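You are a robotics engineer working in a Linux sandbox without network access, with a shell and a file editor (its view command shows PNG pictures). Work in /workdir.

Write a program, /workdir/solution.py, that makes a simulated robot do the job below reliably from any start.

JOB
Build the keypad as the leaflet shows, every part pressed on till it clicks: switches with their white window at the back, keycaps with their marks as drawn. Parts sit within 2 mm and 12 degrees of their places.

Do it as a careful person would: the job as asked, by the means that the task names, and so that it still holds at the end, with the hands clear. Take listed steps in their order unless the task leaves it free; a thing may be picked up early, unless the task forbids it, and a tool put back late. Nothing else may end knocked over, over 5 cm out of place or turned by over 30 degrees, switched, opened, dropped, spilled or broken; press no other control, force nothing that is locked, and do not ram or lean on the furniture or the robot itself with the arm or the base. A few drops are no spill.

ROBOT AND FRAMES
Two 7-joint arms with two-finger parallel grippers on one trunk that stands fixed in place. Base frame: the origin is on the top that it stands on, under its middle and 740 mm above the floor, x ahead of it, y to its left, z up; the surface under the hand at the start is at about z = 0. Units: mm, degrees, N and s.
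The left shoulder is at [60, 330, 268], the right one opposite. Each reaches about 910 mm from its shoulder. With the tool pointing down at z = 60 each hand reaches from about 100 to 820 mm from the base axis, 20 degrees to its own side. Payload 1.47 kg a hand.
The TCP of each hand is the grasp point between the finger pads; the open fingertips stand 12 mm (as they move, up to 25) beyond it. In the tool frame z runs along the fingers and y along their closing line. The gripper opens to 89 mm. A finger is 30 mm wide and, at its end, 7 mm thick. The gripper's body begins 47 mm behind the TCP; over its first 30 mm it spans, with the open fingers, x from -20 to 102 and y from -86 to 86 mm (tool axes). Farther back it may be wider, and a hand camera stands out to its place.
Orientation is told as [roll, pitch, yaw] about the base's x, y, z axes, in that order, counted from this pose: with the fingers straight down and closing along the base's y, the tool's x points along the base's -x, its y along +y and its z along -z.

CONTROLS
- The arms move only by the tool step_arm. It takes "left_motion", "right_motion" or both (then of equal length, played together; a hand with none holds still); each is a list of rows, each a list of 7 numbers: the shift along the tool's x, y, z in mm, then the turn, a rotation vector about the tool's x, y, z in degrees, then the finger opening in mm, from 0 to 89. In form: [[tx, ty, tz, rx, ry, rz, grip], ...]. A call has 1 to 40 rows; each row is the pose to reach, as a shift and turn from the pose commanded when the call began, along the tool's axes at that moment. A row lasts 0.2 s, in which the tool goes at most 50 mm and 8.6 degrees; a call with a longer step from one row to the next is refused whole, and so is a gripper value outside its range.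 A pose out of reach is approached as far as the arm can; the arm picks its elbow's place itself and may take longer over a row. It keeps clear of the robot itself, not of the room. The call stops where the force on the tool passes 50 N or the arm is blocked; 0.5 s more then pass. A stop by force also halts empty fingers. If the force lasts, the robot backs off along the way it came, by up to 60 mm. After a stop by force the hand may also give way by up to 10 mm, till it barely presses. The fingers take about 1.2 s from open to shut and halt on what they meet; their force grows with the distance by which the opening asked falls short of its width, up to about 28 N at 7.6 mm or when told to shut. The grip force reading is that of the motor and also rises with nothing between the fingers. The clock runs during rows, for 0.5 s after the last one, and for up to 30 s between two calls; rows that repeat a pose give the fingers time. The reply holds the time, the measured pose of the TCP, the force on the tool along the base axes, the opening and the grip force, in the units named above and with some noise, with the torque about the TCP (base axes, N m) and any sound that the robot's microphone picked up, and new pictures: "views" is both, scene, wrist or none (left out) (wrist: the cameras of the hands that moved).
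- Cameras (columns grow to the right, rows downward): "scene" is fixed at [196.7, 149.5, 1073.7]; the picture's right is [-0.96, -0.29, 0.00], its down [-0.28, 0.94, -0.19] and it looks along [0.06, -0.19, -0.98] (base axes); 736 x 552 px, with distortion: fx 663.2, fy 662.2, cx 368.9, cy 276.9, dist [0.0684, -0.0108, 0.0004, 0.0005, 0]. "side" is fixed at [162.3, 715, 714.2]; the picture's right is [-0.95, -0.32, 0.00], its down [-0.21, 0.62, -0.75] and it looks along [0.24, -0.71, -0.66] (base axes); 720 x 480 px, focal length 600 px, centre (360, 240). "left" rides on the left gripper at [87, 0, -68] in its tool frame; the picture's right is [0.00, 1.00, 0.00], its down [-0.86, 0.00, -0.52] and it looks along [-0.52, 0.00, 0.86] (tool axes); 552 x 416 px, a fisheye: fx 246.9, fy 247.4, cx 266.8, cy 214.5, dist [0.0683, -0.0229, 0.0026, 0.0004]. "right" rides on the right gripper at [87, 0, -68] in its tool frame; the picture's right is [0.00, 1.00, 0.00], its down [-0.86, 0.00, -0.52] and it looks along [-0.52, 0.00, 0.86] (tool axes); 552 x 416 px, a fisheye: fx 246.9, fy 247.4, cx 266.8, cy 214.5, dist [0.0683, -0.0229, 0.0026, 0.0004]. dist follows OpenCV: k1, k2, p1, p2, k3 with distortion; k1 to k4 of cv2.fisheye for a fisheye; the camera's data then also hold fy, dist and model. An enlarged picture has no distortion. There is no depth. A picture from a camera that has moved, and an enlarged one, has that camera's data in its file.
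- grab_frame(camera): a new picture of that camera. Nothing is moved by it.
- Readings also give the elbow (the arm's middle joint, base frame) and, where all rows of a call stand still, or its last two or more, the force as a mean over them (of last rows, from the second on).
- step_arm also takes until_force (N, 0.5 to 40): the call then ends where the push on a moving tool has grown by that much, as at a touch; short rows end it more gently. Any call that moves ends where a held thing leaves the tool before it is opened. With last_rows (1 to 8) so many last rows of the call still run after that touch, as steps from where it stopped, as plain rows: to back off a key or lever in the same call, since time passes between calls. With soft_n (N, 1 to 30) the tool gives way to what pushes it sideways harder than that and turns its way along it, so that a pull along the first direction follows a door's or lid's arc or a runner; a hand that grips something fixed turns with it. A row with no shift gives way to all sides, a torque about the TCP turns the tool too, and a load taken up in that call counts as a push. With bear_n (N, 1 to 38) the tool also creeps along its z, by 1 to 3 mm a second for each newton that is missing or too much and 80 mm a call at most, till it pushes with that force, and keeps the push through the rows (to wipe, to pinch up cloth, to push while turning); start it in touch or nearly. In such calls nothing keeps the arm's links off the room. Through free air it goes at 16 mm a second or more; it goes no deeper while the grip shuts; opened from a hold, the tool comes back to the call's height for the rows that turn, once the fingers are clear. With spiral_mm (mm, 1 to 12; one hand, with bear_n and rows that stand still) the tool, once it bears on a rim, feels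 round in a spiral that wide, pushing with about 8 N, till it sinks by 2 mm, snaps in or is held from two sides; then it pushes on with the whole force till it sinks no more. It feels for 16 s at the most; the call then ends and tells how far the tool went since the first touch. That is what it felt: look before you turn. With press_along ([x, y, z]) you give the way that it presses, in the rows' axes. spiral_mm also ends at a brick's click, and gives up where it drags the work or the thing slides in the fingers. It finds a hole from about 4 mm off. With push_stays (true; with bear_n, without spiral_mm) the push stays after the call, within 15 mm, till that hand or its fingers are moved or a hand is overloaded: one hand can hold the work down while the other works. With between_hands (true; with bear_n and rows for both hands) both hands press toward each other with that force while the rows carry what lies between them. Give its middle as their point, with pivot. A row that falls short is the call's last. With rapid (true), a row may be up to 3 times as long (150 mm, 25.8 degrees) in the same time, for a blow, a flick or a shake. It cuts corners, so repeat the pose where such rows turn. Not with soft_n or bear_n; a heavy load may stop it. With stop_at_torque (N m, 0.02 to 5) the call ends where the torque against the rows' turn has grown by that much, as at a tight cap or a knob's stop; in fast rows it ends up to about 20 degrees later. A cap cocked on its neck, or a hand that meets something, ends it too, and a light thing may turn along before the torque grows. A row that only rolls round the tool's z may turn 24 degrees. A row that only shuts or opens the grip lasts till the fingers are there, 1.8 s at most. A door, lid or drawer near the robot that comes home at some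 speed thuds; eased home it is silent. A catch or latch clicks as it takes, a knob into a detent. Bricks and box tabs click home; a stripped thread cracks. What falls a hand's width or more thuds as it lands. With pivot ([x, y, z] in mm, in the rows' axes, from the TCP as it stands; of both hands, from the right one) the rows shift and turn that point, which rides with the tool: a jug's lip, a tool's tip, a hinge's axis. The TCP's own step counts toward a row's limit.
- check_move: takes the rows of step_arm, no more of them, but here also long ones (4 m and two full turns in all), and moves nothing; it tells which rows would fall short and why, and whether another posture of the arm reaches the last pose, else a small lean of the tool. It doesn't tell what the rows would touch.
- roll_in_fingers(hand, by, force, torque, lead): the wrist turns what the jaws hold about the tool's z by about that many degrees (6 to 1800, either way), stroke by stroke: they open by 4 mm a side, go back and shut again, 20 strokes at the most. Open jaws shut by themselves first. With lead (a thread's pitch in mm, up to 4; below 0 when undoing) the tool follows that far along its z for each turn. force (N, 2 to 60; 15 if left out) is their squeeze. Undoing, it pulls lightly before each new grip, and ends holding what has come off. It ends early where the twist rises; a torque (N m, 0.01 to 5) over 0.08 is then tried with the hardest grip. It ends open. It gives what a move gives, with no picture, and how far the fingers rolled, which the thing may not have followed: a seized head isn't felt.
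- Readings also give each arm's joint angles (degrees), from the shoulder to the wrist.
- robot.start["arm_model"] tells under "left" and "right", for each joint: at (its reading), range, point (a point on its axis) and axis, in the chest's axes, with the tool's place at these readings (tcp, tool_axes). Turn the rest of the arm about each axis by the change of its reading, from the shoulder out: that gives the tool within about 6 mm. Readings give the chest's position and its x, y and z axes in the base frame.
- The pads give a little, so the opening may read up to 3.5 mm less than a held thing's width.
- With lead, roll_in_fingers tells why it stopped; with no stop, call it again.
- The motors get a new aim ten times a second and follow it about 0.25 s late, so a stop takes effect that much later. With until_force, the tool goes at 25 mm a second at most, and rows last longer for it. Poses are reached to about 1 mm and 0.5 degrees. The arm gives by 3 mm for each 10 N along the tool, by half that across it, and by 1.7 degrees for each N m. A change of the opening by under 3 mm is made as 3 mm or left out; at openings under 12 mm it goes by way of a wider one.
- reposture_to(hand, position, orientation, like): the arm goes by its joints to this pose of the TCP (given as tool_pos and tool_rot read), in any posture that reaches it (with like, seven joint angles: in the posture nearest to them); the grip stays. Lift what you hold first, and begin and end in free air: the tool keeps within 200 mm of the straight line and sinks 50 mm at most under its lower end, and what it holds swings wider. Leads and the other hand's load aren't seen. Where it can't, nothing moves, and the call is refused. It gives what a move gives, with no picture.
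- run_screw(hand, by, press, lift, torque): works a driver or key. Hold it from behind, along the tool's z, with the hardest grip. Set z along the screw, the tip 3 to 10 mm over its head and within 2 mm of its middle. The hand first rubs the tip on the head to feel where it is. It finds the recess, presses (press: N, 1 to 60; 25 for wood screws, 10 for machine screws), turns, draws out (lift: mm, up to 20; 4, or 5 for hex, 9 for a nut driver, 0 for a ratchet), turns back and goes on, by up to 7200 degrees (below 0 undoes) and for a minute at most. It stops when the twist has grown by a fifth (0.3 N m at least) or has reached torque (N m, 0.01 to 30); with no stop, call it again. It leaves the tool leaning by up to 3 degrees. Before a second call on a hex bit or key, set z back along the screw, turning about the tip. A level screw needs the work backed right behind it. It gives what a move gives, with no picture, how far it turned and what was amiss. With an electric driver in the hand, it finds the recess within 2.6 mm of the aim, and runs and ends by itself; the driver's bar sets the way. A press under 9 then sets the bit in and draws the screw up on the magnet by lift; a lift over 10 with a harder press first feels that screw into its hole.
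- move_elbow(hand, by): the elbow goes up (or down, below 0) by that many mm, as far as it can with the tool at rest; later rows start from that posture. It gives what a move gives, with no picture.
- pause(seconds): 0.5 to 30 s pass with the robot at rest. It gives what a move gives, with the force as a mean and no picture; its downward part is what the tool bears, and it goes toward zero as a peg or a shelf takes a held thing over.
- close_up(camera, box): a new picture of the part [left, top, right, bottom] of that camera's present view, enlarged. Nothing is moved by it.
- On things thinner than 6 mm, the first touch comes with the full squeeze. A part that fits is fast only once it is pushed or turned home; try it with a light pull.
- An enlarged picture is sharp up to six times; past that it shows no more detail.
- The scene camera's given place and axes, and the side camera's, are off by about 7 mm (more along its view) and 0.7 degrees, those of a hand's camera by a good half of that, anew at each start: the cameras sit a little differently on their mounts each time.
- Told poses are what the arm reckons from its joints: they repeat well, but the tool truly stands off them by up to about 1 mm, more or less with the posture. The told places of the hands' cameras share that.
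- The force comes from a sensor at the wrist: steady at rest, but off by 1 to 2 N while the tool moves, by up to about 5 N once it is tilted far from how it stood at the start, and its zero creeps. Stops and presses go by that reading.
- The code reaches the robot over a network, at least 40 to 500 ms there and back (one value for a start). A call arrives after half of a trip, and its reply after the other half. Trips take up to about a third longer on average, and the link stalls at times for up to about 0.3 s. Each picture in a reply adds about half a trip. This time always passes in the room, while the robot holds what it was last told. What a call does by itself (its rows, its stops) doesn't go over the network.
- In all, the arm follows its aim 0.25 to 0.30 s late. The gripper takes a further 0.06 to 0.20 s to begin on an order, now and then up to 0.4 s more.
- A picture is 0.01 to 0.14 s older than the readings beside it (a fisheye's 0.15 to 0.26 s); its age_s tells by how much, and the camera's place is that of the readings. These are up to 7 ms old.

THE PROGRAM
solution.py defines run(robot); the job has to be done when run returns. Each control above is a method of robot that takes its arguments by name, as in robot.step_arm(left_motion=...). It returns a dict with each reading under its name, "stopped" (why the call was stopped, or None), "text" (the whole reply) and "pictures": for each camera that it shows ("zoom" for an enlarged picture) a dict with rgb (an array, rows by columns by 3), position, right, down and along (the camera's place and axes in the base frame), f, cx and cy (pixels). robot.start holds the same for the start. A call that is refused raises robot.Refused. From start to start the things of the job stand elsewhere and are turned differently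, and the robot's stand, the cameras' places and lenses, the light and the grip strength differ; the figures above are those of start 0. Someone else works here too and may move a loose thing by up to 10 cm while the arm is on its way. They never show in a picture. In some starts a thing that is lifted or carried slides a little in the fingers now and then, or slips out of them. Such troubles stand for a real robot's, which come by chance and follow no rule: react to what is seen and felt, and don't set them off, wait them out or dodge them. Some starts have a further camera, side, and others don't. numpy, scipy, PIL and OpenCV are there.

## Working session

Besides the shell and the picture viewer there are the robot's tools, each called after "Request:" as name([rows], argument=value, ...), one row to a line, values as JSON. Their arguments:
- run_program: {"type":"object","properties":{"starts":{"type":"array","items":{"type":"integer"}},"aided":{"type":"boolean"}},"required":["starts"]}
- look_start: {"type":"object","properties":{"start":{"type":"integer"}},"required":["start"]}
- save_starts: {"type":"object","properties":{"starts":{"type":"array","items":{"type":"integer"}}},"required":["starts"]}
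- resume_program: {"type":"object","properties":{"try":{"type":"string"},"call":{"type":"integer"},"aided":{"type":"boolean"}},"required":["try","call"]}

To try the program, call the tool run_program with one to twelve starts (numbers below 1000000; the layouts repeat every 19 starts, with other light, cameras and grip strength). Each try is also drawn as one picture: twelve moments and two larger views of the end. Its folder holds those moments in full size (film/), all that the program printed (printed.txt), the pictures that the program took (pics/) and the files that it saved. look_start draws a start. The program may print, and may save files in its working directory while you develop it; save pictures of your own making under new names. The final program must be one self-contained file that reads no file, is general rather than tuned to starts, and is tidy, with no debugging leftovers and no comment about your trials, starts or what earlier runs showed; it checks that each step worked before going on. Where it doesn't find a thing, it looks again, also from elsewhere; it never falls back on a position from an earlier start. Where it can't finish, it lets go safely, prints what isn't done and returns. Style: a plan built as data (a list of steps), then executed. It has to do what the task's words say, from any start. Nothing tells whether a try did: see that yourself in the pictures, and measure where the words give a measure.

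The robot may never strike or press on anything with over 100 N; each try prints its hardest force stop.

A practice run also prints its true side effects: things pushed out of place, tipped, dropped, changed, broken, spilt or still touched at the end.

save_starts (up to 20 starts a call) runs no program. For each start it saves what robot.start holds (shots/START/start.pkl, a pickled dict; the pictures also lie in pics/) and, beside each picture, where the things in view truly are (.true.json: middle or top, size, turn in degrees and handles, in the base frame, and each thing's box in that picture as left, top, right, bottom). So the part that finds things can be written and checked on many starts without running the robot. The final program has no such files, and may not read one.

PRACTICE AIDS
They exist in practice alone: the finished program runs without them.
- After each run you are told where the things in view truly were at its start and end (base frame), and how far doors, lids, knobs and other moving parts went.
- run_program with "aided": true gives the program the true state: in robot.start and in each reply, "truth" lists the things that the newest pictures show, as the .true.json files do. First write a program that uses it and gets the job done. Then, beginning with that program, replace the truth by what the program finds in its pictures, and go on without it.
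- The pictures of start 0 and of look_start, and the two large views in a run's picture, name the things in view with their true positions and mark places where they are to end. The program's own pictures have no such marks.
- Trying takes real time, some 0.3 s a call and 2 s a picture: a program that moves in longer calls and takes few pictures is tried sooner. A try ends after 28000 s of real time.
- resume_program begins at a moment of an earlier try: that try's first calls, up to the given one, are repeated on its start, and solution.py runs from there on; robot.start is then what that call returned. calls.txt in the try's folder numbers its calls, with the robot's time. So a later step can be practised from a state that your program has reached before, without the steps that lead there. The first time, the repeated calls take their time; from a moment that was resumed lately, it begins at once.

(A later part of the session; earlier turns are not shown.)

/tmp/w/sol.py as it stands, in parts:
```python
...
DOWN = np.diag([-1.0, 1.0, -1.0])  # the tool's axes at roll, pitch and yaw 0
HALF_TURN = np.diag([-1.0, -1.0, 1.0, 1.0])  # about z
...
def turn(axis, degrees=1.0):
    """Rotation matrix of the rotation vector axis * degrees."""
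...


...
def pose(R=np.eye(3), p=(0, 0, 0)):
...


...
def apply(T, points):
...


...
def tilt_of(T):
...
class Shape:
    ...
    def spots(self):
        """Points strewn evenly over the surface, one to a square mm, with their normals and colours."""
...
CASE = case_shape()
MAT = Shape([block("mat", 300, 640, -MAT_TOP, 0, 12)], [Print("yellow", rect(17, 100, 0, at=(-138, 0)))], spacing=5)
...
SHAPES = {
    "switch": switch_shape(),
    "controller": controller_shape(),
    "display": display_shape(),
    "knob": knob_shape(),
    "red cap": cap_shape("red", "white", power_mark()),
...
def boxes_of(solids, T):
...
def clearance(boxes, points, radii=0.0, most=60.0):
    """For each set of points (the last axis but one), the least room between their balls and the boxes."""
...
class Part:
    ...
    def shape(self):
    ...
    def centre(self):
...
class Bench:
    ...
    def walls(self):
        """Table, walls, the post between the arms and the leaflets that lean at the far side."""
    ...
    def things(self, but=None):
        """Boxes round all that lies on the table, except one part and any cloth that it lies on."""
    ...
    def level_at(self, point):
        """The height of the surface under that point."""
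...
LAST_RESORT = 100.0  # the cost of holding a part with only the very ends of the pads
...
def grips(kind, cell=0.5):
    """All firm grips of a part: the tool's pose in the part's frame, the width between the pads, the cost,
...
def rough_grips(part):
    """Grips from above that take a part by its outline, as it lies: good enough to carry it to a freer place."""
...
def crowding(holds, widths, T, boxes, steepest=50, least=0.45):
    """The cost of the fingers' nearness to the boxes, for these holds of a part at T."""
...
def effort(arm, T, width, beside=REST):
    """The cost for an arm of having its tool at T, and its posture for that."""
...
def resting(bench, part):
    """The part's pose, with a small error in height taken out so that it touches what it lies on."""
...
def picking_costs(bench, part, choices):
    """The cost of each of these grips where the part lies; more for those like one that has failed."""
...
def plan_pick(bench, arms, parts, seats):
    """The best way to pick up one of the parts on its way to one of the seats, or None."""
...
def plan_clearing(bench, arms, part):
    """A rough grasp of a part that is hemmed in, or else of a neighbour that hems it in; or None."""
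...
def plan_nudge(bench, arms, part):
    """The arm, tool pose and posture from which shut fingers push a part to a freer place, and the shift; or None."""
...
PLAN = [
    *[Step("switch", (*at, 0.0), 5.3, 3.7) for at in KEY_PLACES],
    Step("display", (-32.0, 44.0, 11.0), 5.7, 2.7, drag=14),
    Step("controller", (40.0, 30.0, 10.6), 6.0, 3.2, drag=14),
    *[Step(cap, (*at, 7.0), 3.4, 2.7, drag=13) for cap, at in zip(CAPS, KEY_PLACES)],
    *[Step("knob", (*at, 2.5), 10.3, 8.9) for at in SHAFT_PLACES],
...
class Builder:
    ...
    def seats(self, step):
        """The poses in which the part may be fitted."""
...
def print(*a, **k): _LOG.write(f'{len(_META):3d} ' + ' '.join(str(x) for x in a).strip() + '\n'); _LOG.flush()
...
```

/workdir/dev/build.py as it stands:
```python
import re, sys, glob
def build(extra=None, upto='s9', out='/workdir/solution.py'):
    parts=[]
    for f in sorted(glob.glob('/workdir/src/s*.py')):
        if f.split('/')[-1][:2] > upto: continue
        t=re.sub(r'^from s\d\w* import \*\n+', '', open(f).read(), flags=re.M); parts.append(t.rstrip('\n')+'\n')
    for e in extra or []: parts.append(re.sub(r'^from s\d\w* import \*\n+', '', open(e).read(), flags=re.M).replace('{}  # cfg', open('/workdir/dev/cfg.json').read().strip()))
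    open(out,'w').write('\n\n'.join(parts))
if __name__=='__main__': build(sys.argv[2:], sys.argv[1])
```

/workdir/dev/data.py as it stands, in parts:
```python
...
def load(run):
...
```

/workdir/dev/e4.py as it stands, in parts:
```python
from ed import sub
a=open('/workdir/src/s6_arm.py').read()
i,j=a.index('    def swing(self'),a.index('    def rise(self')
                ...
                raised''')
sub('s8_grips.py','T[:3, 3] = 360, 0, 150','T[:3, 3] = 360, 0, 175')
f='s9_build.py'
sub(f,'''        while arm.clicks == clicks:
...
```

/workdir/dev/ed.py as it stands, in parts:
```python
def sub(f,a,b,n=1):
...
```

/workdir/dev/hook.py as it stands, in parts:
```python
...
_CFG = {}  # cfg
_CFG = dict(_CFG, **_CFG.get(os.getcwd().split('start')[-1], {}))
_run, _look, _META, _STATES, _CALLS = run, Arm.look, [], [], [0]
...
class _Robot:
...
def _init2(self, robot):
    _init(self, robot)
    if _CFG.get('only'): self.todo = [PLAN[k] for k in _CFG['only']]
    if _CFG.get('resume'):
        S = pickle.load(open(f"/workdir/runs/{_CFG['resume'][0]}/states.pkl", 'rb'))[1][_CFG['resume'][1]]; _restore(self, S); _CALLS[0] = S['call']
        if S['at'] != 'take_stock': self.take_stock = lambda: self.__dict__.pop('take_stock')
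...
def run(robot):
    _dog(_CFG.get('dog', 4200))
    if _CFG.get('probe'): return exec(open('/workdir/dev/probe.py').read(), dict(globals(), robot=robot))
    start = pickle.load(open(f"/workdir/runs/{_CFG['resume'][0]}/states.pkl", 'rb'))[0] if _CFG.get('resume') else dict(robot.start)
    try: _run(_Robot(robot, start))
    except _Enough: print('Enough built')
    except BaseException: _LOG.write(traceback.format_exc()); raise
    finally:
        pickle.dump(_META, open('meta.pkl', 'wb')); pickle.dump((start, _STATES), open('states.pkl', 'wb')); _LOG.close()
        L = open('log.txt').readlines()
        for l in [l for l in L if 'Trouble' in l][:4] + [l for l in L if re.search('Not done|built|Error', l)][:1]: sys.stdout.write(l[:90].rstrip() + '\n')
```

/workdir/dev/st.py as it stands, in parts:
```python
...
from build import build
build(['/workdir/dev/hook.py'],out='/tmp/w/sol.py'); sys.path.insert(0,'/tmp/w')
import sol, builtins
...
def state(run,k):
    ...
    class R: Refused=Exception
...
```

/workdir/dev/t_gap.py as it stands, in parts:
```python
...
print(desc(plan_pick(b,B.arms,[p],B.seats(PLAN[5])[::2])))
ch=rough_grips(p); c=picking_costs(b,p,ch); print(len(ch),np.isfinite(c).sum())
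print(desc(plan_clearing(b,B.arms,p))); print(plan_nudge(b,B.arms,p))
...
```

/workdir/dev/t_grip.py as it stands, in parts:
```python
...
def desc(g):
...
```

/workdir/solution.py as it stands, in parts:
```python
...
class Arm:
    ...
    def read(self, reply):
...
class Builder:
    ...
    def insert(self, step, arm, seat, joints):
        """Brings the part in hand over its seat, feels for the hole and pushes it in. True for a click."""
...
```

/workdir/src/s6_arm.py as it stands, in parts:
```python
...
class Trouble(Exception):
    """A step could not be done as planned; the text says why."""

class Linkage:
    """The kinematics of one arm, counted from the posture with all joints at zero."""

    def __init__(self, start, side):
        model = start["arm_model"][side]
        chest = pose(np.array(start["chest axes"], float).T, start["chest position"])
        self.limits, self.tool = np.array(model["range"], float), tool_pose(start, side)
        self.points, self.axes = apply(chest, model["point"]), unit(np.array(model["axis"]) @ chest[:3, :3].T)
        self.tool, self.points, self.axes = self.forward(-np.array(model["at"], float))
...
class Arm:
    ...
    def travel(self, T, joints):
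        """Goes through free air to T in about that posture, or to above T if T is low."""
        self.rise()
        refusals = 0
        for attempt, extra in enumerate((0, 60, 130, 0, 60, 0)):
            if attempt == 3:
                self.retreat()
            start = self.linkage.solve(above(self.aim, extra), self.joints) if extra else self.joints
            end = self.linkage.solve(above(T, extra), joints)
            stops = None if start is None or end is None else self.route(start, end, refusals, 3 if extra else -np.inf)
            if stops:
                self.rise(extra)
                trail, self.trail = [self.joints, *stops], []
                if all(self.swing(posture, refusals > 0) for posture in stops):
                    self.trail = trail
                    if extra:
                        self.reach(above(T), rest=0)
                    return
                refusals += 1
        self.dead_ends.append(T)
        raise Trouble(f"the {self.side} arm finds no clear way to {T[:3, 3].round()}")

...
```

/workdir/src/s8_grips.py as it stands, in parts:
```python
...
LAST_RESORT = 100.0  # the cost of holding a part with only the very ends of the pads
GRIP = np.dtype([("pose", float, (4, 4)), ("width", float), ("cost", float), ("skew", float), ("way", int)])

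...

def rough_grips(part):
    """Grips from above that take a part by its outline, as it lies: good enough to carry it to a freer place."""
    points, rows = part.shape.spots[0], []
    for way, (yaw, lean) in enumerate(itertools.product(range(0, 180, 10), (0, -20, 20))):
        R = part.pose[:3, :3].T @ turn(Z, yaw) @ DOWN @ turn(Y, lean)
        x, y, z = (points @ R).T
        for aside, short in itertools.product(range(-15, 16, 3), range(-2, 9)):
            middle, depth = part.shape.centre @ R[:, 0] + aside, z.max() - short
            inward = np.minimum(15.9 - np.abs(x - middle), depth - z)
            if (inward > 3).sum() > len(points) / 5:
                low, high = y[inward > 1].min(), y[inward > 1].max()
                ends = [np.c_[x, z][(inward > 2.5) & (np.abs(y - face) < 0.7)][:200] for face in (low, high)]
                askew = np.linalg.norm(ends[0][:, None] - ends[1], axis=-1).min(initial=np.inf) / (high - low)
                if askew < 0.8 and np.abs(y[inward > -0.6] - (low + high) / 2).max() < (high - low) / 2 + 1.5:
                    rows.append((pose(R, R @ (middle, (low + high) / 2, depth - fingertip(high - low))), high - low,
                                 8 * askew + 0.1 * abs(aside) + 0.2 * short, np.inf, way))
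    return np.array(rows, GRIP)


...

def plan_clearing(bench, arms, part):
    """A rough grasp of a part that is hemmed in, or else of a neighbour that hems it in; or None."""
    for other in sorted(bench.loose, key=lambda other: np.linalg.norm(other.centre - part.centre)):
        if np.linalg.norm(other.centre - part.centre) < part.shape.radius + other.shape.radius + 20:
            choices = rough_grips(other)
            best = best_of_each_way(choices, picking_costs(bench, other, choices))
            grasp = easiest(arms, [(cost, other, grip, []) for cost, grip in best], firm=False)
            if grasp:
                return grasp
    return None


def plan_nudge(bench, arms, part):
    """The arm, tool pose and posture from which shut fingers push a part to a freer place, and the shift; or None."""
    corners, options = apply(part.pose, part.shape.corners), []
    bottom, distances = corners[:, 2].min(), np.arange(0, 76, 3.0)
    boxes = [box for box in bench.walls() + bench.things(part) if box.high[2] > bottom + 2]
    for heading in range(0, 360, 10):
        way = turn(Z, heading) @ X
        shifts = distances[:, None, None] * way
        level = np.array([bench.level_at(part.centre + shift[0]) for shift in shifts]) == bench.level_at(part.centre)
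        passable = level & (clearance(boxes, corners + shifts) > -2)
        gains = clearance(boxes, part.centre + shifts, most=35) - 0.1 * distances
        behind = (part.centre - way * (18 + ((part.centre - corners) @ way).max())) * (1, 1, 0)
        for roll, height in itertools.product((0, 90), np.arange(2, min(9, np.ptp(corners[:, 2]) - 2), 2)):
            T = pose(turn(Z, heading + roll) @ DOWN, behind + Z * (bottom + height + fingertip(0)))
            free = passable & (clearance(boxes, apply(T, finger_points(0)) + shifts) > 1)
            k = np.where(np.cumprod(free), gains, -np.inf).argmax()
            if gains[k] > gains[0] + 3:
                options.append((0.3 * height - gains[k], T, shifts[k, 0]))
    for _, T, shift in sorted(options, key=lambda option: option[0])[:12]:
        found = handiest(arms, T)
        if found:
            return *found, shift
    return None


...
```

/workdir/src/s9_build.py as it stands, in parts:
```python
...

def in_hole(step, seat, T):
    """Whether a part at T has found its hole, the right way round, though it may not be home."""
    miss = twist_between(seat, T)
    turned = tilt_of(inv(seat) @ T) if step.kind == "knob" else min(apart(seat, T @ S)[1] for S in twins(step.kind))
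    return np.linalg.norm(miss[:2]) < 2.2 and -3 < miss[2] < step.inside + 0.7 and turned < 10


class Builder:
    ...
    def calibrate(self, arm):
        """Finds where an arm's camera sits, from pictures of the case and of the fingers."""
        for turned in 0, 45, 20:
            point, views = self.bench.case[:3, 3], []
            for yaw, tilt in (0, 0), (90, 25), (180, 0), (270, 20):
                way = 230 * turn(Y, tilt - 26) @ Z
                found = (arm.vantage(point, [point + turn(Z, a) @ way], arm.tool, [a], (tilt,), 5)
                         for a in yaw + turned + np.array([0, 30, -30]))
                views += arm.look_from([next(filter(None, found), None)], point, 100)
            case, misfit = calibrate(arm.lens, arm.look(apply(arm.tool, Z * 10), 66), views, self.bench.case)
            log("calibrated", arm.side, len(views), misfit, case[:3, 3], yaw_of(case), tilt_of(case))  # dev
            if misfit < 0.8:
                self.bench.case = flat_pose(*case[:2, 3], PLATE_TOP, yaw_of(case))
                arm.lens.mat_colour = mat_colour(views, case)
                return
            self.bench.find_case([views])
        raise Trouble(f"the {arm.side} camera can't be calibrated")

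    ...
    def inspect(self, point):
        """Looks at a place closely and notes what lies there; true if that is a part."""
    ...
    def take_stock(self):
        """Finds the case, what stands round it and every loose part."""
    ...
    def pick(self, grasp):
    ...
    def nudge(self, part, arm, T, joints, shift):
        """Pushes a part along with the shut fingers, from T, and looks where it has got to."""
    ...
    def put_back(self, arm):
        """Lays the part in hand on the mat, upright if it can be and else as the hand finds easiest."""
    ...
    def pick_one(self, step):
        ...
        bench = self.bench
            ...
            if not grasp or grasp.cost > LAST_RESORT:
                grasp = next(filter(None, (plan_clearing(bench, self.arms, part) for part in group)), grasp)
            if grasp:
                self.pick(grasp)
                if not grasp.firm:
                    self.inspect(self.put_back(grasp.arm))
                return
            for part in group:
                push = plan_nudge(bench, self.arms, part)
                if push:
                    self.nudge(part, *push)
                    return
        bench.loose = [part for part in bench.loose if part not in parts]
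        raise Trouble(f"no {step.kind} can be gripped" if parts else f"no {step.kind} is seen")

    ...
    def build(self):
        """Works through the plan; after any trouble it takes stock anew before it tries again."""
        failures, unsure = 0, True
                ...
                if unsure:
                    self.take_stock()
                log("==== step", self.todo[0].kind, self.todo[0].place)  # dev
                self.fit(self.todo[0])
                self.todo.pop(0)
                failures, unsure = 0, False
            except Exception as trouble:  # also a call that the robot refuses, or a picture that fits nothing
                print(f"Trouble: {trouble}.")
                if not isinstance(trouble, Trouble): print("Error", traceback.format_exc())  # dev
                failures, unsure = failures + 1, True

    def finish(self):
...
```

```bash
cd /workdir/dev; cat > t_gap2.py <<'E'
from st import *
B=state('041_start12',6); b=B.bench
T=pickle.load(open('/tmp/w/gapT.pkl','rb')); p=Part('switch',T)
b.loose=[q for q in b.loose if q.kind!='switch']+[p]
ch=grips('switch'); c=picking_costs(b,p,ch)
for k in np.flatnonzero(np.isfinite(c)):
    g=ch[k]; W=T@g['pose']; print(c[k].round(1),g['width'].round(1),W[:3,3].round(1),W[:3,2].round(2),W[:3,1].round(2),[effort(a,W@h,g['width'])[0] for a in B.arms for h in (np.eye(4),HALF_TURN)])
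ch=rough_grips(p); W=T@ch['pose']
for name,boxes in ('leaf',b.walls()),('things',b.things(p)):
    c=crowding(ch['pose'],ch['width'],resting(b,p),boxes); ok=np.isfinite(c); print(name,ok.sum(),sorted(set((int(w)//3*10,(0,-20,20)[w%3]) for w in ch['way'][ok])))
print(sorted(set((int(w)//3*10) for w in ch['way'])))
print(resting(b,p)[:3,3]-p.pose[:3,3])
E
time python t_gap2.py; sed -n 1,118p ../src/s3_models.py | grep -n "FINGER\|def fingertip" -A4 | head -50
```

```text
10.8 13.6 [518.6 194.3  36.7] [-0.12  0.38 -0.92] [-0.97 -0.25  0.02] [inf, inf, inf, inf]
6.9 13.6 [517.7 197.7  37.4] [-0.06  0.14 -0.99] [-0.97 -0.25  0.02] [inf, inf, inf, inf]
8.2 13.6 [517.3 199.3  36.6] [-0.06  0.14 -0.99] [-0.97 -0.25  0.02] [inf, inf, inf, inf]
6.2 13.6 [517.7 197.9  36.4] [-0.06  0.14 -0.99] [-0.97 -0.25  0.02] [inf, inf, inf, inf]
8.9 13.6 [517.3 199.5  35.6] [-0.06  0.14 -0.99] [-0.97 -0.25  0.02] [inf, inf, inf, inf]
7.3 13.6 [517.6 198.   35.4] [-0.06  0.14 -0.99] [-0.97 -0.25  0.02] [inf, inf, inf, inf]
leaf 213 [(0, -20), (0, 0), (0, 20), (10, -20), (10, 0), (10, 20), (20, -20), (20, 0), (20, 20), (30, 0), (30, 20), (40, 0), (40, 20), (50, 0), (50, 20), (120, 0), (130, -20), (130, 0), (140, -20), (140, 0), (150, -20), (150, 0), (160, -20), (160, 0), (170, -20), (170, 0), (170, 20)]
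things 165 [(0, -20), (0, 0), (0, 20), (10, -20), (10, 0), (10, 20), (20, 20), (160, -20), (160, 0), (160, 20), (170, -20), (170, 0), (170, 20)]
[0, 10, 20, 30, 40, 50, 60, 70, 80, 90, 100, 110, 120, 130, 140, 150, 160, 170]
[ 0.    0.   -0.15]
94:FINGER = (29.0, 2.8, 0, 1.97, 1.38), (31.7, 4.3, 1.97, 6.85, 0), (16.8, 0, 6.85, 13.5, 12.3)
95-
96-
97:def fingertip(opening):
98-    """How far the fingertips stand beyond the TCP."""
99-    return np.interp(opening, [0, 12, 20, 30, 40, 60, 89], [24.5, 25.3, 25.4, 25.2, 24.2, 21.4, 12.4])
100-
101-
--
105:    for side, (width, r, inner, outer, short) in itertools.product((-1, 1), FINGER):
106-        ring = rect(width, 60, 0, r, (0, tip - short - 30))[:, [0, 2, 1]]
107-        faces = sorted(side * (opening / 2 + np.array([inner, outer])), reverse=True)
108-        solids.append(Solid("black", *[ring + Y * y for y in faces]))
109-    return solids
real	0m2.997s
user	0m3.246s
sys	0m0.189s
```

```bash
cd /workdir/dev; cat t_rough.py; cat t_near4.py | head -40; grep -n "def rest" -A22 ../src/s5_find.py | head -50; cat ed.py
```

```text
from rr import *
from t_grip import Fake, desc
M,get=runviews('/workdir/runs/017_start17'); B=Bench(); B.case=M[31]['case']
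S=[get(k) for k in range(137,147)]; print([v.meta['radius'] for v in S]); B.find_fixtures(S); B.measure_room(S)
V=[get(k) for k in (30,31,32)]; g,kind,T,s=recognise(V,V[0].meta['point']); B.loose=[Part(kind,T)]
rb=Fake(17); L,R=Arm(rb,'left',B),Arm(rb,'right',B); L.other,R.other=R,L; L.joints=R.joints=REST
print(plan_pick(B,(L,R),B.loose,[B.case@pose(p=(-32,44,11.2))]))
c=grips(kind); h=picking_costs(B,B.loose[0],c); print(np.isfinite(h).sum(), B.far)
t=time.time(); g=plan_clearing(B,(L,R),B.loose[0]); print(time.time()-t, desc(g), (T@g.hold).round(2))
from fake import *
import pickle
M=pickle.load(open('/workdir/runs/029_start16/meta.pkl','rb')); T=M[10]['tool']; print(M[10]['side'],T[:3,3],T[:3,2])
B,F=faked('029_start16',1); bench=B.bench
a=B.arms[1]; print([q.round() for q in a.trail])
def detail(j):
    m,r=a.linkage.balls(j,89); o,s=a.other.linkage.balls(REST,a.other.gap)
    return [round(float(clearance([b],m,r)),0) for b in bench.walls()], round(float(clearance([a.linkage.foot],m[4:],r[4:]))), round((np.linalg.norm(m[:,None]-o,axis=-1)-r[:,None]-s).min())
for q in a.trail: print(q.round(),a.linkage.forward(q)[0][:3,3].round(),detail(q))
def sub(f,a,b,n=1):
    f=f if f[0]=='/' else '/workdir/src/'+f; t=open(f).read(); assert t.count(a)==1 or (n>1 and t.count(a)>=1),(f,t.count(a),a); open(f,'w').write(t.replace(a,b,n))
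```

```bash
cd /workdir/dev; cat > t_zone.py <<'E'
from st import *
import time
from scipy.spatial import ConvexHull
def rests(kind):
    c=SHAPES[kind].corners; H=ConvexHull(c); m=SHAPES[kind].centre; out=[]
    for s,e in zip(H.simplices,H.equations):
        n=e[:3]; q=m-n*(n@m+e[3]); A=np.c_[c[s].T]; w=np.linalg.lstsq(np.vstack([A,np.ones(3)]),np.r_[q,1],rcond=None)[0]
        if w.min()>-0.02 and all(n@o<0.98 for o in out): out.append(n)
    return out
def sample(b,kind,zone,rng):
    N=rests(kind)
    for _ in range(3000):
        n=N[rng.integers(len(N))]; R=Rotation.align_vectors([[0,0,-1]],[n])[0].as_matrix(); R=turn(Z,rng.uniform(0,360))@R
        mx=b.fixtures[MAT][0,3]
        xy={'gap':lambda:(rng.uniform(mx+155,b.far),rng.uniform(-280,280)),'faredge':lambda:(rng.uniform(mx+130,mx+148),rng.uniform(-280,280)),
            'nearedge':lambda:(rng.uniform(mx-175,mx-155),rng.uniform(-280,280)),'post':lambda:(rng.uniform(85,150),rng.uniform(-100,100)),
            'foot':lambda:(rng.uniform(120,190),rng.choice([-1,1])*rng.uniform(200,420)),
            'beside':lambda:apply(b.case,rng.uniform(-100,100,3))[:2],'oncase':lambda:apply(b.case,rng.uniform(-70,70,3)*(1,.85,0))[:2]}[zone]()
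        T=pose(R); sh=SHAPES[kind]; T[:3,3]=np.r_[xy,0]-R@sh.centre; lv=b.level_at(np.r_[xy,0]); T[2,3]+=lv-apply(T,sh.corners)[:,2].min()
        pts=apply(T,np.vstack([sh.corners,sh.spots[0][::5]]))
        if clearance(b.walls()+b.things(),pts)<-0.3: continue
        if zone=='beside' and (lv>20 or clearance(boxes_of(CASE.solids,b.case),pts)>6): continue
        return Part(kind,T)
for zone in sys.argv[2:]:
    rng=np.random.default_rng(1); res=[]; t=time.time()
    for i in range(int(sys.argv[1])):
        kind,k=[('switch',8),('red cap',20),('knob',28),('switch',4),('green cap',26),('controller',16),('display',14)][i%7]
        start,S=pickle.load(open('/workdir/runs/041_start12/states.pkl','rb')); k=next(j for j,s in enumerate(S) if s['at']=='pick_one' and PLAN[s['todo'][0]].kind==kind and (kind!='switch' or s['todo'][0]>=k//2))
        B=state('041_start12',k); b=B.bench; b.loose=[q for q in b.loose if q.kind!=kind]
        for a in B.arms: a.dead_ends=[]
        p=sample(b,kind,zone,rng)
        if p is None: continue
        b.loose.append(p); g=plan_pick(b,B.arms,[p],B.seats(B.todo[0])[::2])
        how='pick' if g and g.cost<LAST_RESORT else 'rough' if plan_clearing(b,B.arms,p) else 'tips' if g else 'nudge' if plan_nudge(b,B.arms,p) else 'NONE'
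        res.append(how)
        if how=='NONE': print('   ',zone,kind,p.centre.round(),round(tilt_of(p.pose)),flush=True)
    print(zone,{h:res.count(h) for h in set(res)},round(time.time()-t),flush=True)
E
export OMP_NUM_THREADS=1 OPENBLAS_NUM_THREADS=1; (timeout 400 python t_zone.py 14 gap post beside > /tmp/z1.txt 2>&1 &) ; sleep 3; timeout 400 python t_zone.py 14 faredge nearedge foot oncase > /tmp/z2.txt 2>&1; sleep 5; cat /tmp/z1.txt /tmp/z2.txt
```

```text
    gap knob [ 524. -125.   10.] 90
    gap green cap [ 528. -173.   11.] 102
    gap controller [ 519. -239.   15.] 72
    gap switch [526.   0.  10.] 105
    gap red cap [518. -60.  11.] 102
    gap switch [522. -66.  10.] 68
    gap green cap [520. 195.   8.] 97
    gap display [ 520. -205.    7.] 146
gap {'pick': 6, 'NONE': 8} 25
    post switch [ 94. -19.   8.] 74
post {'rough': 1, 'pick': 12, 'NONE': 1} 24
beside {'rough': 8, 'pick': 6} 14
faredge {'pick': 11, 'rough': 3} 18
nearedge {'pick': 11, 'rough': 3} 13
foot {'pick': 11, 'rough': 3} 32
    oncase knob [398.  36.  40.] 90
oncase {'pick': 12, 'rough': 1, 'NONE': 1} 9
```

```bash
cd /workdir/dev; cp -r ../src ../bak/src_ctx11a; python - <<'E'
from ed import sub
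sub('s8_grips.py','''def rough_grips(part):
    """Grips from above that take a part by its outline, as it lies: good enough to carry it to a freer place."""
    points, rows = part.shape.spots[0], []
    for way, (yaw, lean) in enumerate(itertools.product(range(0, 180, 10), (0, -20, 20))):
        R = part.pose[:3, :3].T @ turn(Z, yaw) @ DOWN @ turn(Y, lean)
        x, y, z = (points @ R).T
        for aside, short in itertools.product(range(-15, 16, 3), range(-2, 9)):
            middle, depth = part.shape.centre @ R[:, 0] + aside, z.max() - short
            inward = np.minimum(15.9 - np.abs(x - middle), depth - z)
            if (inward > 3).sum() > len(points) / 5:
''','''def rough_grips(part, leans, share):
    """Grips from above that take a part by its outline, as it lies: good enough to carry it to a freer place.

    The tool leans by one of these pairs of angles, about its y and x; the pads cover at least that share of the part."""
    points, rows = part.shape.spots[0], []
    for way, (yaw, (lean, cant)) in enumerate(itertools.product(range(0, 180, 10), leans)):
        R = part.pose[:3, :3].T @ turn(Z, yaw) @ DOWN @ turn(Y, lean) @ turn(X, cant)
        x, y, z = (points @ R).T
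        for aside, short in itertools.product(range(-15, 16, 3), range(-2, round(2 / share) - 1)):
            middle, depth = part.shape.centre @ R[:, 0] + aside, z.max() - short
            inward = np.minimum(15.9 - np.abs(x - middle), depth - z)
            if (inward > 3).sum() > len(points) * share:
''')
sub('s8_grips.py','''    for other in sorted(bench.loose, key=lambda other: np.linalg.norm(other.centre - part.centre)):
        if np.linalg.norm(other.centre - part.centre) < part.shape.radius + other.shape.radius + 20:
            choices = rough_grips(other)
''','''    for other in sorted(bench.loose, key=lambda other: np.linalg.norm(other.centre - part.centre)):
        if np.linalg.norm(other.centre - part.centre) < part.shape.radius + other.shape.radius + 20:
            choices = rough_grips(other, *manner)
''')
sub('s8_grips.py','def plan_clearing(bench, arms, part):','def plan_clearing(bench, arms, part, manner=PLAIN):')
sub('s8_grips.py','''GRIP = np.dtype(''','''# Manners of rough grip: the tool's leans, and the least share of the part that the pads cover.
PLAIN = [(0, 0), (-20, 0), (20, 0)], 0.2
CRAMPED = [(lean, cant) for lean in (0, -20, 20, -40, 40) for cant in (0, -15, 15)], 0.125
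GRIP = np.dtype(''')
sub('/workdir/dev/t_zone.py',"else 'nudge' if plan_nudge(b,B.arms,p) else 'NONE'","else 'nudge' if plan_nudge(b,B.arms,p) else 'cramped' if (g:=plan_clearing(b,B.arms,p,CRAMPED)) else 'NONE'\n        if how=='cramped': print('   ',kind,p.centre.round(),desc(g),(p.pose@g.hold)[:3,1].round(2))")
sub('/workdir/dev/t_gap.py',"ch=rough_grips(p); c=picking_costs(b,p,ch); print(len(ch),np.isfinite(c).sum())","t=time.time(); g=plan_clearing(b,B.arms,p,CRAMPED); print(time.time()-t,desc(g),(p.pose@g.hold).round(2))")
E
export OMP_NUM_THREADS=1 OPENBLAS_NUM_THREADS=1; (timeout 300 python t_gap.py > /tmp/z1.txt 2>&1 &) ; sleep 3; timeout 400 python t_zone.py 14 gap post oncase > /tmp/z2.txt 2>&1; cat /tmp/z1.txt /tmp/z2.txt
```

```text
532.5 [360.1   10.14   8.  ] 0.004205933586161969 [150. 320.   0.] 8.0
(np.float64(0.6474752123726566), 'switch', array([[  0.97,   0.06,   0.24, 519.24],
       [  0.25,  -0.14,  -0.96, 188.02],
       [ -0.02,   0.99,  -0.15,  11.71],
       [  0.  ,   0.  ,   0.  ,   1.  ]]), np.float64(0.02710498434292974))
[511.76 176.63   0.15] [528.2  196.25  16.05]
None
4.631452798843384 r switch c2.8 w16.8 tip[-4.6  1.6 -3. ] lean98 axx tool0 J3,5=3,-3 [[ -0.87   0.5    0.   514.61]
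 [  0.5    0.87  -0.   188.66]
 [  0.     0.    -1.    35.62]
 [  0.     0.     0.     1.  ]]
None
None
8860 6
    knob [ 524. -125.   10.] r knob c3.3 w17.0 tip[0.  6.  7.6] lean90 axx tool0 J3,5=12,-8 [-0.17  0.98  0.  ]
Traceback (most recent call last):
  File "/workdir/dev/t_zone.py", line 35, in <module>
    if how=='cramped': print('   ',kind,p.centre.round(),desc(g),(p.pose@g.hold)[:3,1].round(2))
                                                         ~~~~^^^
  File "/workdir/dev/st.py", line 15, in desc
    return f"{g.arm.side[0]} {g.part.kind} c{g.cost:.1f} w{g.width:.1f} tip{tip.round(1)} lean{math.degrees(math.acos(-h[2,2])):.0f} ax{'xy'[int(abs(h[1,1])>.7)]} tool{math.degrees(math.acos(-T[2,2])):.0f} J3,5={g.joints[2]:.0f},{g.joints[4]:.0f}"
                                                                                                                                                                                     ~~~~~~~~~^^^^^^^^^
ValueError: math domain error
```

```bash
cd /workdir; grep -n "" runs/052_start145/calls.txt | sed -n '690,745p' | cut -c1-230
```

```text
690:690 1130.6 s reposture_to
691:691 1133.2 s reposture_to
692:692 1135.6 s reposture_to
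693:693 1137.8 s step_arm
694:694 1138.2 s close_up
695:695 1141.1 s reposture_to
696:696 1142.4 s step_arm
697:697 1142.7 s close_up
698:698 1145.3 s reposture_to
699:699 1146.6 s step_arm
700:700 1146.9 s close_up
701:701 1160.0 s reposture_to
702:702 1161.2 s step_arm
703:703 1161.5 s close_up
704:704 1163.3 s reposture_to
705:705 1164.5 s step_arm
706:706 1164.8 s close_up
707:707 1168.0 s reposture_to
708:708 1169.2 s step_arm
709:709 1169.5 s close_up
710:710 1175.7 s reposture_to
711:711 1176.9 s step_arm
712:712 1177.3 s close_up
713:713 1179.0 s reposture_to
714:714 1180.6 s reposture_to
715:715 1182.1 s reposture_to
716:716 1183.7 s reposture_to
717:717 1185.2 s reposture_to
718:718 1186.8 s reposture_to
719:719 1188.3 s reposture_to
720:720 1189.9 s reposture_to
721:721 1191.4 s reposture_to
722:722 1193.1 s reposture_to
723:723 1194.7 s reposture_to
724:724 1196.2 s reposture_to
725:725 1197.5 s step_arm
726:726 1197.8 s close_up
727:727 1203.2 s reposture_to
728:728 1204.4 s step_arm
729:729 1204.8 s close_up
730:730 1207.9 s reposture_to
731:731 1210.2 s reposture_to
732:732 1212.6 s step_arm
733:733 1213.0 s close_up
734:734 1215.4 s reposture_to
735:735 1217.4 s step_arm
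736:736 1217.7 s close_up
737:737 1220.7 s reposture_to
738:738 1221.9 s step_arm
739:739 1222.3 s close_up
740:740 1235.3 s step_arm
741:741 1238.6 s reposture_to
742:742 1240.2 s reposture_to
743:743 1241.7 s reposture_to
744:744 1243.3 s reposture_to
745:745 1245.0 s reposture_to
```

```bash
cd /workdir; python - <<'E'
L=[l.split(None,3) for l in open('runs/052_start145/calls.txt') if l.strip()]
out=[];prev=None
for l in L[540:830]:
    if len(l)<4: continue
    k=l[3].strip()[:60]
    if prev and prev[2]==k: prev[3]+=1
    else: prev=[l[0],l[1],k,1]; out.append(prev)
print(' | '.join(f"{a}@{float(b):.0f} {c.replace('reposture_to','R').replace('step_arm','s').replace('close_up','PIC')}{'x%d'%n if n>1 else ''}" for a,b,c,n in out))
E
cd dev; sed -i 's/math.acos(-h\[2,2\])/math.acos(np.clip(-h[2,2],-1,1))/; s/math.acos(-T\[2,2\])/math.acos(np.clip(-T[2,2],-1,1))/' st.py
export OMP_NUM_THREADS=1 OPENBLAS_NUM_THREADS=1; (timeout 300 python t_ho.py > /tmp/z1.txt 2>&1 &) ; sleep 3; timeout 400 python t_zone.py 14 gap post oncase > /tmp/z2.txt 2>&1; cat /tmp/z1.txt /tmp/z2.txt
```

```text
541@907 sx3 | 544@911 PIC | 545@914 R | 546@915 s | 547@915 PIC | 548@917 sx2 | 550@919 PICx2 | 552@923 sx21 | 573@952 PICx2 | 575@956 sx2 | 577@961 Rx2 | 579@967 s | 580@967 PIC | 581@968 s | 582@969 PIC | 583@971 sx9 | 592@983 PIC | 593@987 s | 594@989 Rx11 | 605@1006 sx2 | 607@1008 PIC | 608@1010 s | 609@1012 Rx24 | 633@1049 s | 634@1049 PIC | 635@1051 Rx2 | 637@1053 s | 638@1054 PIC | 639@1055 Rx14 | 653@1076 s | 654@1077 PIC | 655@1079 Rx14 | 669@1100 s | 670@1100 PIC | 671@1102 Rx14 | 685@1124 s | 686@1124 PIC | 687@1126 R | 688@1127 s | 689@1128 PIC | 690@1131 Rx3 | 693@1138 s | 694@1138 PIC | 695@1141 R | 696@1142 s | 697@1143 PIC | 698@1145 R | 699@1147 s | 700@1147 PIC | 701@1160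 R | 702@1161 s | 703@1162 PIC | 704@1163 R | 705@1164 s | 706@1165 PIC | 707@1168 R | 708@1169 s | 709@1170 PIC | 710@1176 R | 711@1177 s | 712@1177 PIC | 713@1179 Rx12 | 725@1198 s | 726@1198 PIC | 727@1203 R | 728@1204 s | 729@1205 PIC | 730@1208 Rx2 | 732@1213 s | 733@1213 PIC | 734@1215 R | 735@1217 s | 736@1218 PIC | 737@1221 R | 738@1222 s | 739@1222 PIC | 740@1235 s | 741@1239 Rx8 | 749@1252 s | 750@1252 PIC | 751@1254 s | 752@1254 PIC | 753@1257 sx10 | 763@1270 PIC | 764@1276 R | 765@1277 s | 766@1278 PIC | 767@1281 s | 768@1284 R | 769@1285 s | 770@1286 PIC | 771@1287 s | 772@1288 PIC | 773@1290 sx7 | 780@1303 R | 781@1304 PIC | 782@1310 R | 783@1312 s | 784@1312 PIC | 785@1314 sx2 | 787@1316 PICx2 | 789@1321 sx20 | 809@1349 PICx2 | 811@1353 s | 812@1355 R | 813@1356 s | 814@1356 PIC | 815@1358 R | 816@1360 s | 817@1360 PIC | 818@1361 R | 819@1363 s | 820@1363 PIC | 821@1365 R | 822@1366 s | 823@1367 PIC | 824@1368 R | 825@1370 s | 826@1370 PIC | 827@1373 R | 828@1375 s | 829@1375 PIC | 830@1379 R
0 giver [ 25.  -3.   2. 169. 141.  79. 144.] [349.  23. 176.] taker [  -1.   25.   12.  129.   74.   92. -108.]
[np.True_, np.False_, np.True_]
    rep [  -9.   18.    7.  131.   65.  102. -106.] 60 [ 372. -107.  211.]
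    step [  -9.   18.    7.  131.   65.  102. -106.] 60 [ 372. -107.  211.]
90 giver [ 14.  10.  -2. 152. 101.  87. 108.] [359.  25. 175.] taker [ 11.  10.   1. 152. 101.  86. -72.]
[np.True_, np.True_, np.True_]
    rep [  3.  -2.  -7. 155.  86.  92. -63.] 60 [ 359. -101.  226.]
    step [  3.  -2.  -7. 155.  86.  92. -63.] 60 [ 359. -101.  226.]
180 giver [ 25.  -3.   2. 169. 141.  79. 144.] [349.  23. 176.] taker [  -1.   25.   12.  129.   74.   92. -108.]
[np.True_, np.False_, np.True_]
    rep [  -9.   18.    7.  131.   65.  102. -106.] 60 [ 372. -107.  211.]
    step [  -9.   18.    7.  131.   65.  102. -106.] 60 [ 372. -107.  211.]
270 giver [ 14.  10.  -2. 152. 101.  87. 108.] [359.  25. 175.] taker [ 11.  10.   1. 152. 101.  86. -72.]
[np.True_, np.True_, np.True_]
    rep [  3.  -2.  -7. 155.  86.  92. -63.] 60 [ 359. -101.  226.]
    step [  3.  -2.  -7. 155.  86.  92. -63.] 60 [ 359. -101.  226.]
    knob [ 524. -125.   10.] r knob c3.3 w17.0 tip[0.  6.  7.6] lean90 axx tool0 J3,5=12,-8 [-0.17  0.98  0.  ]
    green cap [ 528. -173.   11.] r green cap c3.9 w24.3 tip[-4.4  1.  -3.1] lean102 axy tool0 J3,5=3,-2 [-0.  1.  0.]
    controller [ 519. -239.   15.] l controller c5.5 w21.0 tip[ 1.7  1.  -3.6] lean56 axy tool20 J3,5=3,2 [-0.87 -0.5  -0.  ]
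    switch [526.   0.  10.] l switch c4.4 w19.5 tip[-2.1  7.3 -8.2] lean105 axx tool0 J3,5=8,-6 [ 0.34  0.94 -0.  ]
    red cap [518. -60.  11.] l red cap c3.0 w11.5 tip[ 3.6 -0.7  5.6] lean102 axx tool0 J3,5=-1,1 [-0.64  0.77 -0.  ]
    switch [522. -66.  10.] l switch c3.9 w19.0 tip[-2.2  3.4 -3.2] lean48 axx tool20 J3,5=-3,-28 [-0.  1.  0.]
    green cap [520. 195.   8.] r green cap c2.3 w10.6 tip[-0.  -1.6  5.3] lean97 axx tool0 J3,5=-2,2 [-0.  1.  0.]
    gap display [ 520. -205.    7.] 146
gap {'cramped': 7, 'pick': 6, 'NONE': 1} 67
    post switch [ 94. -19.   8.] 74
post {'rough': 1, 'pick': 12, 'NONE': 1} 31
    knob [398.  36.  40.] l knob c4.3 w24.4 tip[ 1.3 -6.4 -2.5] lean80 axy tool25 J3,5=-6,-27 [-0.97 -0.08 -0.24]
oncase {'cramped': 1, 'rough': 1, 'pick': 12} 17
```

```bash
cd /workdir/dev; python - <<'E'
from ed import sub
sub('s8_grips.py','def plan_clearing(bench, arms, part, manner=PLAIN):','def plan_clearing(bench, arms, part, manner):')
sub('s8_grips.py','''    The tool leans by one of these pairs of angles, about its y and x; the pads cover at least that share of the part."""''','''    The tool leans by one of these pairs of angles about its y and x; the pads cover at least that share of it."""''')
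sub('s8_grips.py','''def rough_grips(part, leans, share):''','''def rough_grips(part, leans, shorts, share):''')
sub('s8_grips.py','''    """Grips from above that take a part by its outline, as it lies: good enough to carry it to a freer place.

    The tool leans by one of these pairs of angles about its y and x; the pads cover at least that share of it."""
''','''    """Grips from above that take a part by its outline, as it lies: good enough to carry it to a freer place."""
''')
sub('s8_grips.py','range(-2, round(2 / share) - 1))','shorts)')
sub('s8_grips.py','''# Manners of rough grip: the tool's leans, and the least share of the part that the pads cover.
PLAIN = [(0, 0), (-20, 0), (20, 0)], 0.2
CRAMPED = [(lean, cant) for lean in (0, -20, 20, -40, 40) for cant in (0, -15, 15)], 0.125
''','''# Manners of rough grip: the tool's leans about its y and x, how far the fingertips stop short of the part's
# far side, and the least share of the part that the pads cover.
ROOMY = [(0, 0), (-20, 0), (20, 0)], range(-2, 9), 1 / 5
CRAMPED = list(itertools.product((0, -20, 20, -40, 40), (0, -15, 15))), range(-2, 15), 1 / 8
''')
sub('s8_grips.py','''    """The arm, tool pose and posture from which shut fingers push a part to a freer place, and the shift; or None."""''','''    """The part, the arm, its tool pose and posture, and a shift of shut fingers that frees the part; or None."""''')
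sub('s8_grips.py','''            return *found, shift''','''            return part, *found, shift''')
sub('s9_build.py','''                grasp = next(filter(None, (plan_clearing(bench, self.arms, part) for part in group)), grasp)
            if grasp:
                self.pick(grasp)
                if not grasp.firm:
                    self.inspect(self.put_back(grasp.arm))
                return
            for part in group:
                push = plan_nudge(bench, self.arms, part)
                if push:
                    self.nudge(part, *push)
                    return
''','''                grasp = first_found(plan_clearing(bench, self.arms, part, ROOMY) for part in group) or grasp
            push = None if grasp else first_found(plan_nudge(bench, self.arms, part) for part in group)
            if push:
                self.nudge(*push)
                return
            grasp = grasp or first_found(plan_clearing(bench, self.arms, part, CRAMPED) for part in group)
            if grasp:
                self.pick(grasp)
                if not grasp.firm:
                    self.inspect(self.put_back(grasp.arm))
                return
''')
sub('s9_build.py','''def in_hole(step, seat, T):''','''def first_found(results):
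    return next(filter(None, results), None)


def in_hole(step, seat, T):''')
sub('s9_build.py','[next(filter(None, found), None)]','[first_found(found)]')
sub('s6_arm.py','''class Linkage:''','''class NoWay(Trouble):
    """An arm found no way to a pose, and has touched nothing."""


class Linkage:''')
sub('s6_arm.py','''raise Trouble(f"the {self.side} arm finds no clear way''','''raise NoWay(f"the {self.side} arm finds no clear way''')
sub('s9_build.py','''        """Works through the plan; after any trouble it takes stock anew before it tries again."""''','''        """Works through the plan; after a trouble that may have changed the bench it takes stock anew."""''')
sub('s9_build.py','''                    self.take_stock()
''','''                    self.take_stock()
                    unsure = False
''')
sub('s9_build.py','''                failures, unsure = 0, False
''','''                failures = 0
''')
sub('s9_build.py','''                failures, unsure = failures + 1, True
''','''                harmless = isinstance(trouble, NoWay) and failures < 3 and any(arm.held for arm in self.arms)
                failures, unsure = failures + 1, unsure or not harmless
''')
sub('/workdir/dev/t_zone.py',"plan_clearing(b,B.arms,p) else","plan_clearing(b,B.arms,p,ROOMY) else")
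E
grep -n "next(filter" ../src/*.py; tail -32 ../src/s9_build.py | head -22; grep -n "fell\|falls" ../src/*.py | head; sed -n '830,1000p' ../runs/052_start145/calls.txt | awk '{print $1,$2,$4}' | tr '\n' ';' | cut -c1-2500
```

```text
../src/s9_build.py:39:    return next(filter(None, results), None)
                if unsure:
                    self.take_stock()
                    unsure = False
                log("==== step", self.todo[0].kind, self.todo[0].place)  # dev
                self.fit(self.todo[0])
                self.todo.pop(0)
                failures = 0
            except Exception as trouble:  # also a call that the robot refuses, or a picture that fits nothing
                print(f"Trouble: {trouble}.")
                if not isinstance(trouble, Trouble): print("Error", traceback.format_exc())  # dev
                harmless = isinstance(trouble, NoWay) and failures < 3 and any(arm.held for arm in self.arms)
                failures, unsure = failures + 1, unsure or not harmless

    def finish(self):
        """Lays down what is still held, and takes the hands away."""
        for arm in sorted(self.arms, key=lambda arm: not arm.held):
            try:
                if arm.held:
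                    self.put_back(arm)
                arm.park()
            except Exception as trouble:
                print(f"Trouble: {trouble}.")
../src/s6_arm.py:282:            self.room.falls.append(self.tool[:3, 3])
../src/s7_bench.py:57:        self.failed_grips, self.falls = [], []  # tool poses; points from which a part has fallen
../src/s9_build.py:170:        under_falls = [bench.case[:3, 3], *bench.falls[:-3:-1]] if bench.falls else []
../src/s9_build.py:171:        for k, point in enumerate(under_falls + [T[:3, 3] for T in bench.fixtures.values()]):
../src/s9_build.py:173:            if lacking or (self.missing() and k < len(under_falls)):
../src/s9_build.py:490:            self.bench.falls.append(seat[:3, 3])
830 1379.4 reposture_to;831 1381.7 reposture_to;832 1383.1 reposture_to;833 1384.6 reposture_to;834 1386.2 reposture_to;835 1388.5 step_arm;836 1388.8 close_up;837 1391.5 reposture_to;838 1392.8 step_arm;839 1393.1 close_up;840 1395.2 reposture_to;841 1396.5 step_arm;842 1396.8 close_up;843 1398.8 reposture_to;844 1400.1 step_arm;845 1400.4 close_up;846 1413.9 reposture_to;847 1416.3 reposture_to;848 1417.5 step_arm;849 1417.9 close_up;850 1420.3 reposture_to;851 1422.4 step_arm;852 1422.7 close_up;853 1425.1 reposture_to;854 1426.4 step_arm;855 1426.7 close_up;856 1435.4 reposture_to;857 1436.7 step_arm;858 1437.0 close_up;859 1439.5 reposture_to;860 1441.5 step_arm;861 1441.8 close_up;862 1444.1 reposture_to;863 1446.2 step_arm;864 1446.5 close_up;865 1448.5 reposture_to;866 1449.7 step_arm;867 1450.0 close_up;868 1452.1 reposture_to;869 1453.4 step_arm;870 1453.7 close_up;871 1455.5 reposture_to;872 1456.7 step_arm;873 1457.1 close_up;874 1461.4 reposture_to;875 1463.0 reposture_to;876 1464.6 reposture_to;877 1466.0 reposture_to;878 1467.5 reposture_to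;879 1468.8 step_arm;880 1469.1 close_up;881 1471.0 reposture_to;882 1472.3 step_arm;883 1472.6 close_up;884 1474.6 reposture_to;885 1475.9 step_arm;886 1476.2 close_up;887 1478.2 reposture_to;888 1479.5 step_arm;889 1479.8 close_up;890 1492.6 reposture_to;891 1494.9 reposture_to;892 1496.1 step_arm;893 1496.5 close_up;894 1498.9 reposture_to;895 1500.9 step_arm;896 1501.3 close_up;897 1504.5 reposture_to;898 1505.8 step_arm;899 1506.1 close_up;900 1516.3 reposture_to;901 1517.6 step_arm;902 1517.9 close_up;903 1519.9 reposture_to;904 1521.2 step_arm;905 1521.5 close_up;906 1523.2 reposture_to;907 1524.5 step_arm;908 1524.8 close_up;909 1526.7 reposture_to;910 1527.9 step_arm;911 1528.3 close_up;912 1530.2 reposture_to;913 1531.5 step_arm;914 1531.8 close_up;915 1533.6 reposture_to;916 1534.9 step_arm;917 1535.2 close_up;918 1537.8 reposture_to;919 1539.4 reposture_to;920 1540.9 reposture_to;921 1542.3 reposture_to;922 1543.8 reposture_to;923 1545.0 step_arm;924 1545.3 close_up;925 1547.4 reposture_to;926 1548.6 step_arm;927 1549.0 close_up;928 1551.3 reposture_to;929 1552.6 step_arm;930 1552.9 close_up;931 1554.8 reposture_to;932 1556.1 step_arm;933 1556.4 close_up;934 1570.8 reposture_to;935 1573.1 reposture_to;936 1574.4 step_arm;937 1574.7 close_up;938 1577.2 reposture_to;939 1579.3 step_arm;940 1579.6 close_up;941 1582.0 reposture_to;942 1583.3 step_arm;943 1583.6 close_up;944 1592.9 reposture_to;945 
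```

Request:
save_starts(starts=[145])

```text
shots/145: start.pkl, pics/000_scene.true.json, pics/000_right.true.json, pics/000_left.true.json, pics/000_side.true.json
```

```bash
cd /workdir; python - <<'E'
import sys; sys.path.insert(0,'dev')
from ed import sub
sub('/workdir/dev/hook.py',"    if _CFG.get('only'):","""    if _CFG.get('from'):
        r = robot.pause(seconds=0.5)
        for a in self.arms: a.read(r); a.aim, a.opening = a.tool, min(a.gap, 89.0)
    if _CFG.get('only'):""")
sub('/workdir/dev/hook.py',"    try: _run(_Robot(robot, start))","""    if _CFG.get('from'): start = pickle.load(open(f"/workdir/shots/{_CFG['from']}/start.pkl", 'rb'))
    try: _run(_Robot(robot, start))""")
E
echo '{"from":145,"steps":6,"dog":900}' > dev/cfg.json; python dev/build.py s9 dev/hook.py; grep -n "_CFG = " solution.py; grep -h "pause" dev/*.py | head -5
```

```text
2352:_CFG = {"from":145,"steps":6,"dog":900}
2353:_CFG = dict(_CFG, **_CFG.get(os.getcwd().split('start')[-1], {}))
        r = robot.pause(seconds=0.5)
    B=Builder(R()); r=robot.pause(seconds=0.5)
```

Request:
resume_program(try="052_start145", call=845)

```text
start 145: the program did not end by itself; ended at 2603 s after 759 calls; force stops 0; side effects: none; picture: runs/054_start145/film.png
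truly, at the start (base frame, mm): keypad case middle [380.0, 27.0, 26.0], turned 99.0 degrees; key switch middle [277.0, 368.0, 8.0], turned -179.0 degrees; key switch middle [285.0, 215.0, 19.0], turned 0.0 degrees; key switch middle [247.0, 140.0, 17.0], turned -56.0 degrees; key switch middle [409.0, 232.0, 17.0], turned 11.0 degrees; key switch middle [355.0, 215.0, 19.0], turned 0.0 degrees; key switch middle [391.0, 168.0, 17.0], turned 87.0 degrees; red keycap middle [340.0, -195.0, 13.0], turned -90.0 degrees; white keycap middle [298.0, -129.0, 13.0], turned 54.0 degrees; blue keycap middle [335.0, -277.0, 13.0], turned -70.0 degrees; yellow keycap middle [196.0, -268.0, 8.0], turned -73.0 degrees; grey keycap middle [340.0, -140.0, 13.0], turned -90.0 degrees; green keycap middle [254.0, -204.0, 13.0], turned 1.0 degrees; knurled knob middle [387.0, -130.0, 16.0], turned -115.0 degrees; knurled knob middle [388.0, -281.0, 16.0], turned -71.0 degrees; controller module middle [326.0, 330.0, 14.0], turned -64.0 degrees
truly, at the end (base frame, mm): keypad case middle [281.0, -10.0, 26.0], turned -2.0 degrees; key switch middle [519.0, 302.0, 8.0], turned 93.0 degrees; key switch middle [268.0, -7.0, 31.0], turned -2.0 degrees; key switch middle [247.0, -50.0, 31.0], turned -2.0 degrees; key switch middle [230.0, -6.0, 31.0], turned -2.0 degrees; key switch middle [249.0, -7.0, 31.0], turned -2.0 degrees; key switch middle [228.0, -49.0, 31.0], turned -2.0 degrees; red keycap middle [342.0, -195.0, 13.0], turned -90.0 degrees; white keycap middle [300.0, -129.0, 13.0], turned 54.0 degrees; blue keycap middle [337.0, -277.0, 13.0], turned -70.0 degrees; yellow keycap middle [196.0, -268.0, 8.0], turned -73.0 degrees; grey keycap middle [342.0, -140.0, 13.0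], turned -90.0 degrees; green keycap middle [256.0, -204.0, 13.0], turned 1.0 degrees; knurled knob middle [389.0, -130.0, 16.0], turned -115.0 degrees; knurled knob middle [390.0, -281.0, 16.0], turned -70.0 degrees; controller module middle [327.0, 330.0, 14.0], turned -64.0 degrees
```

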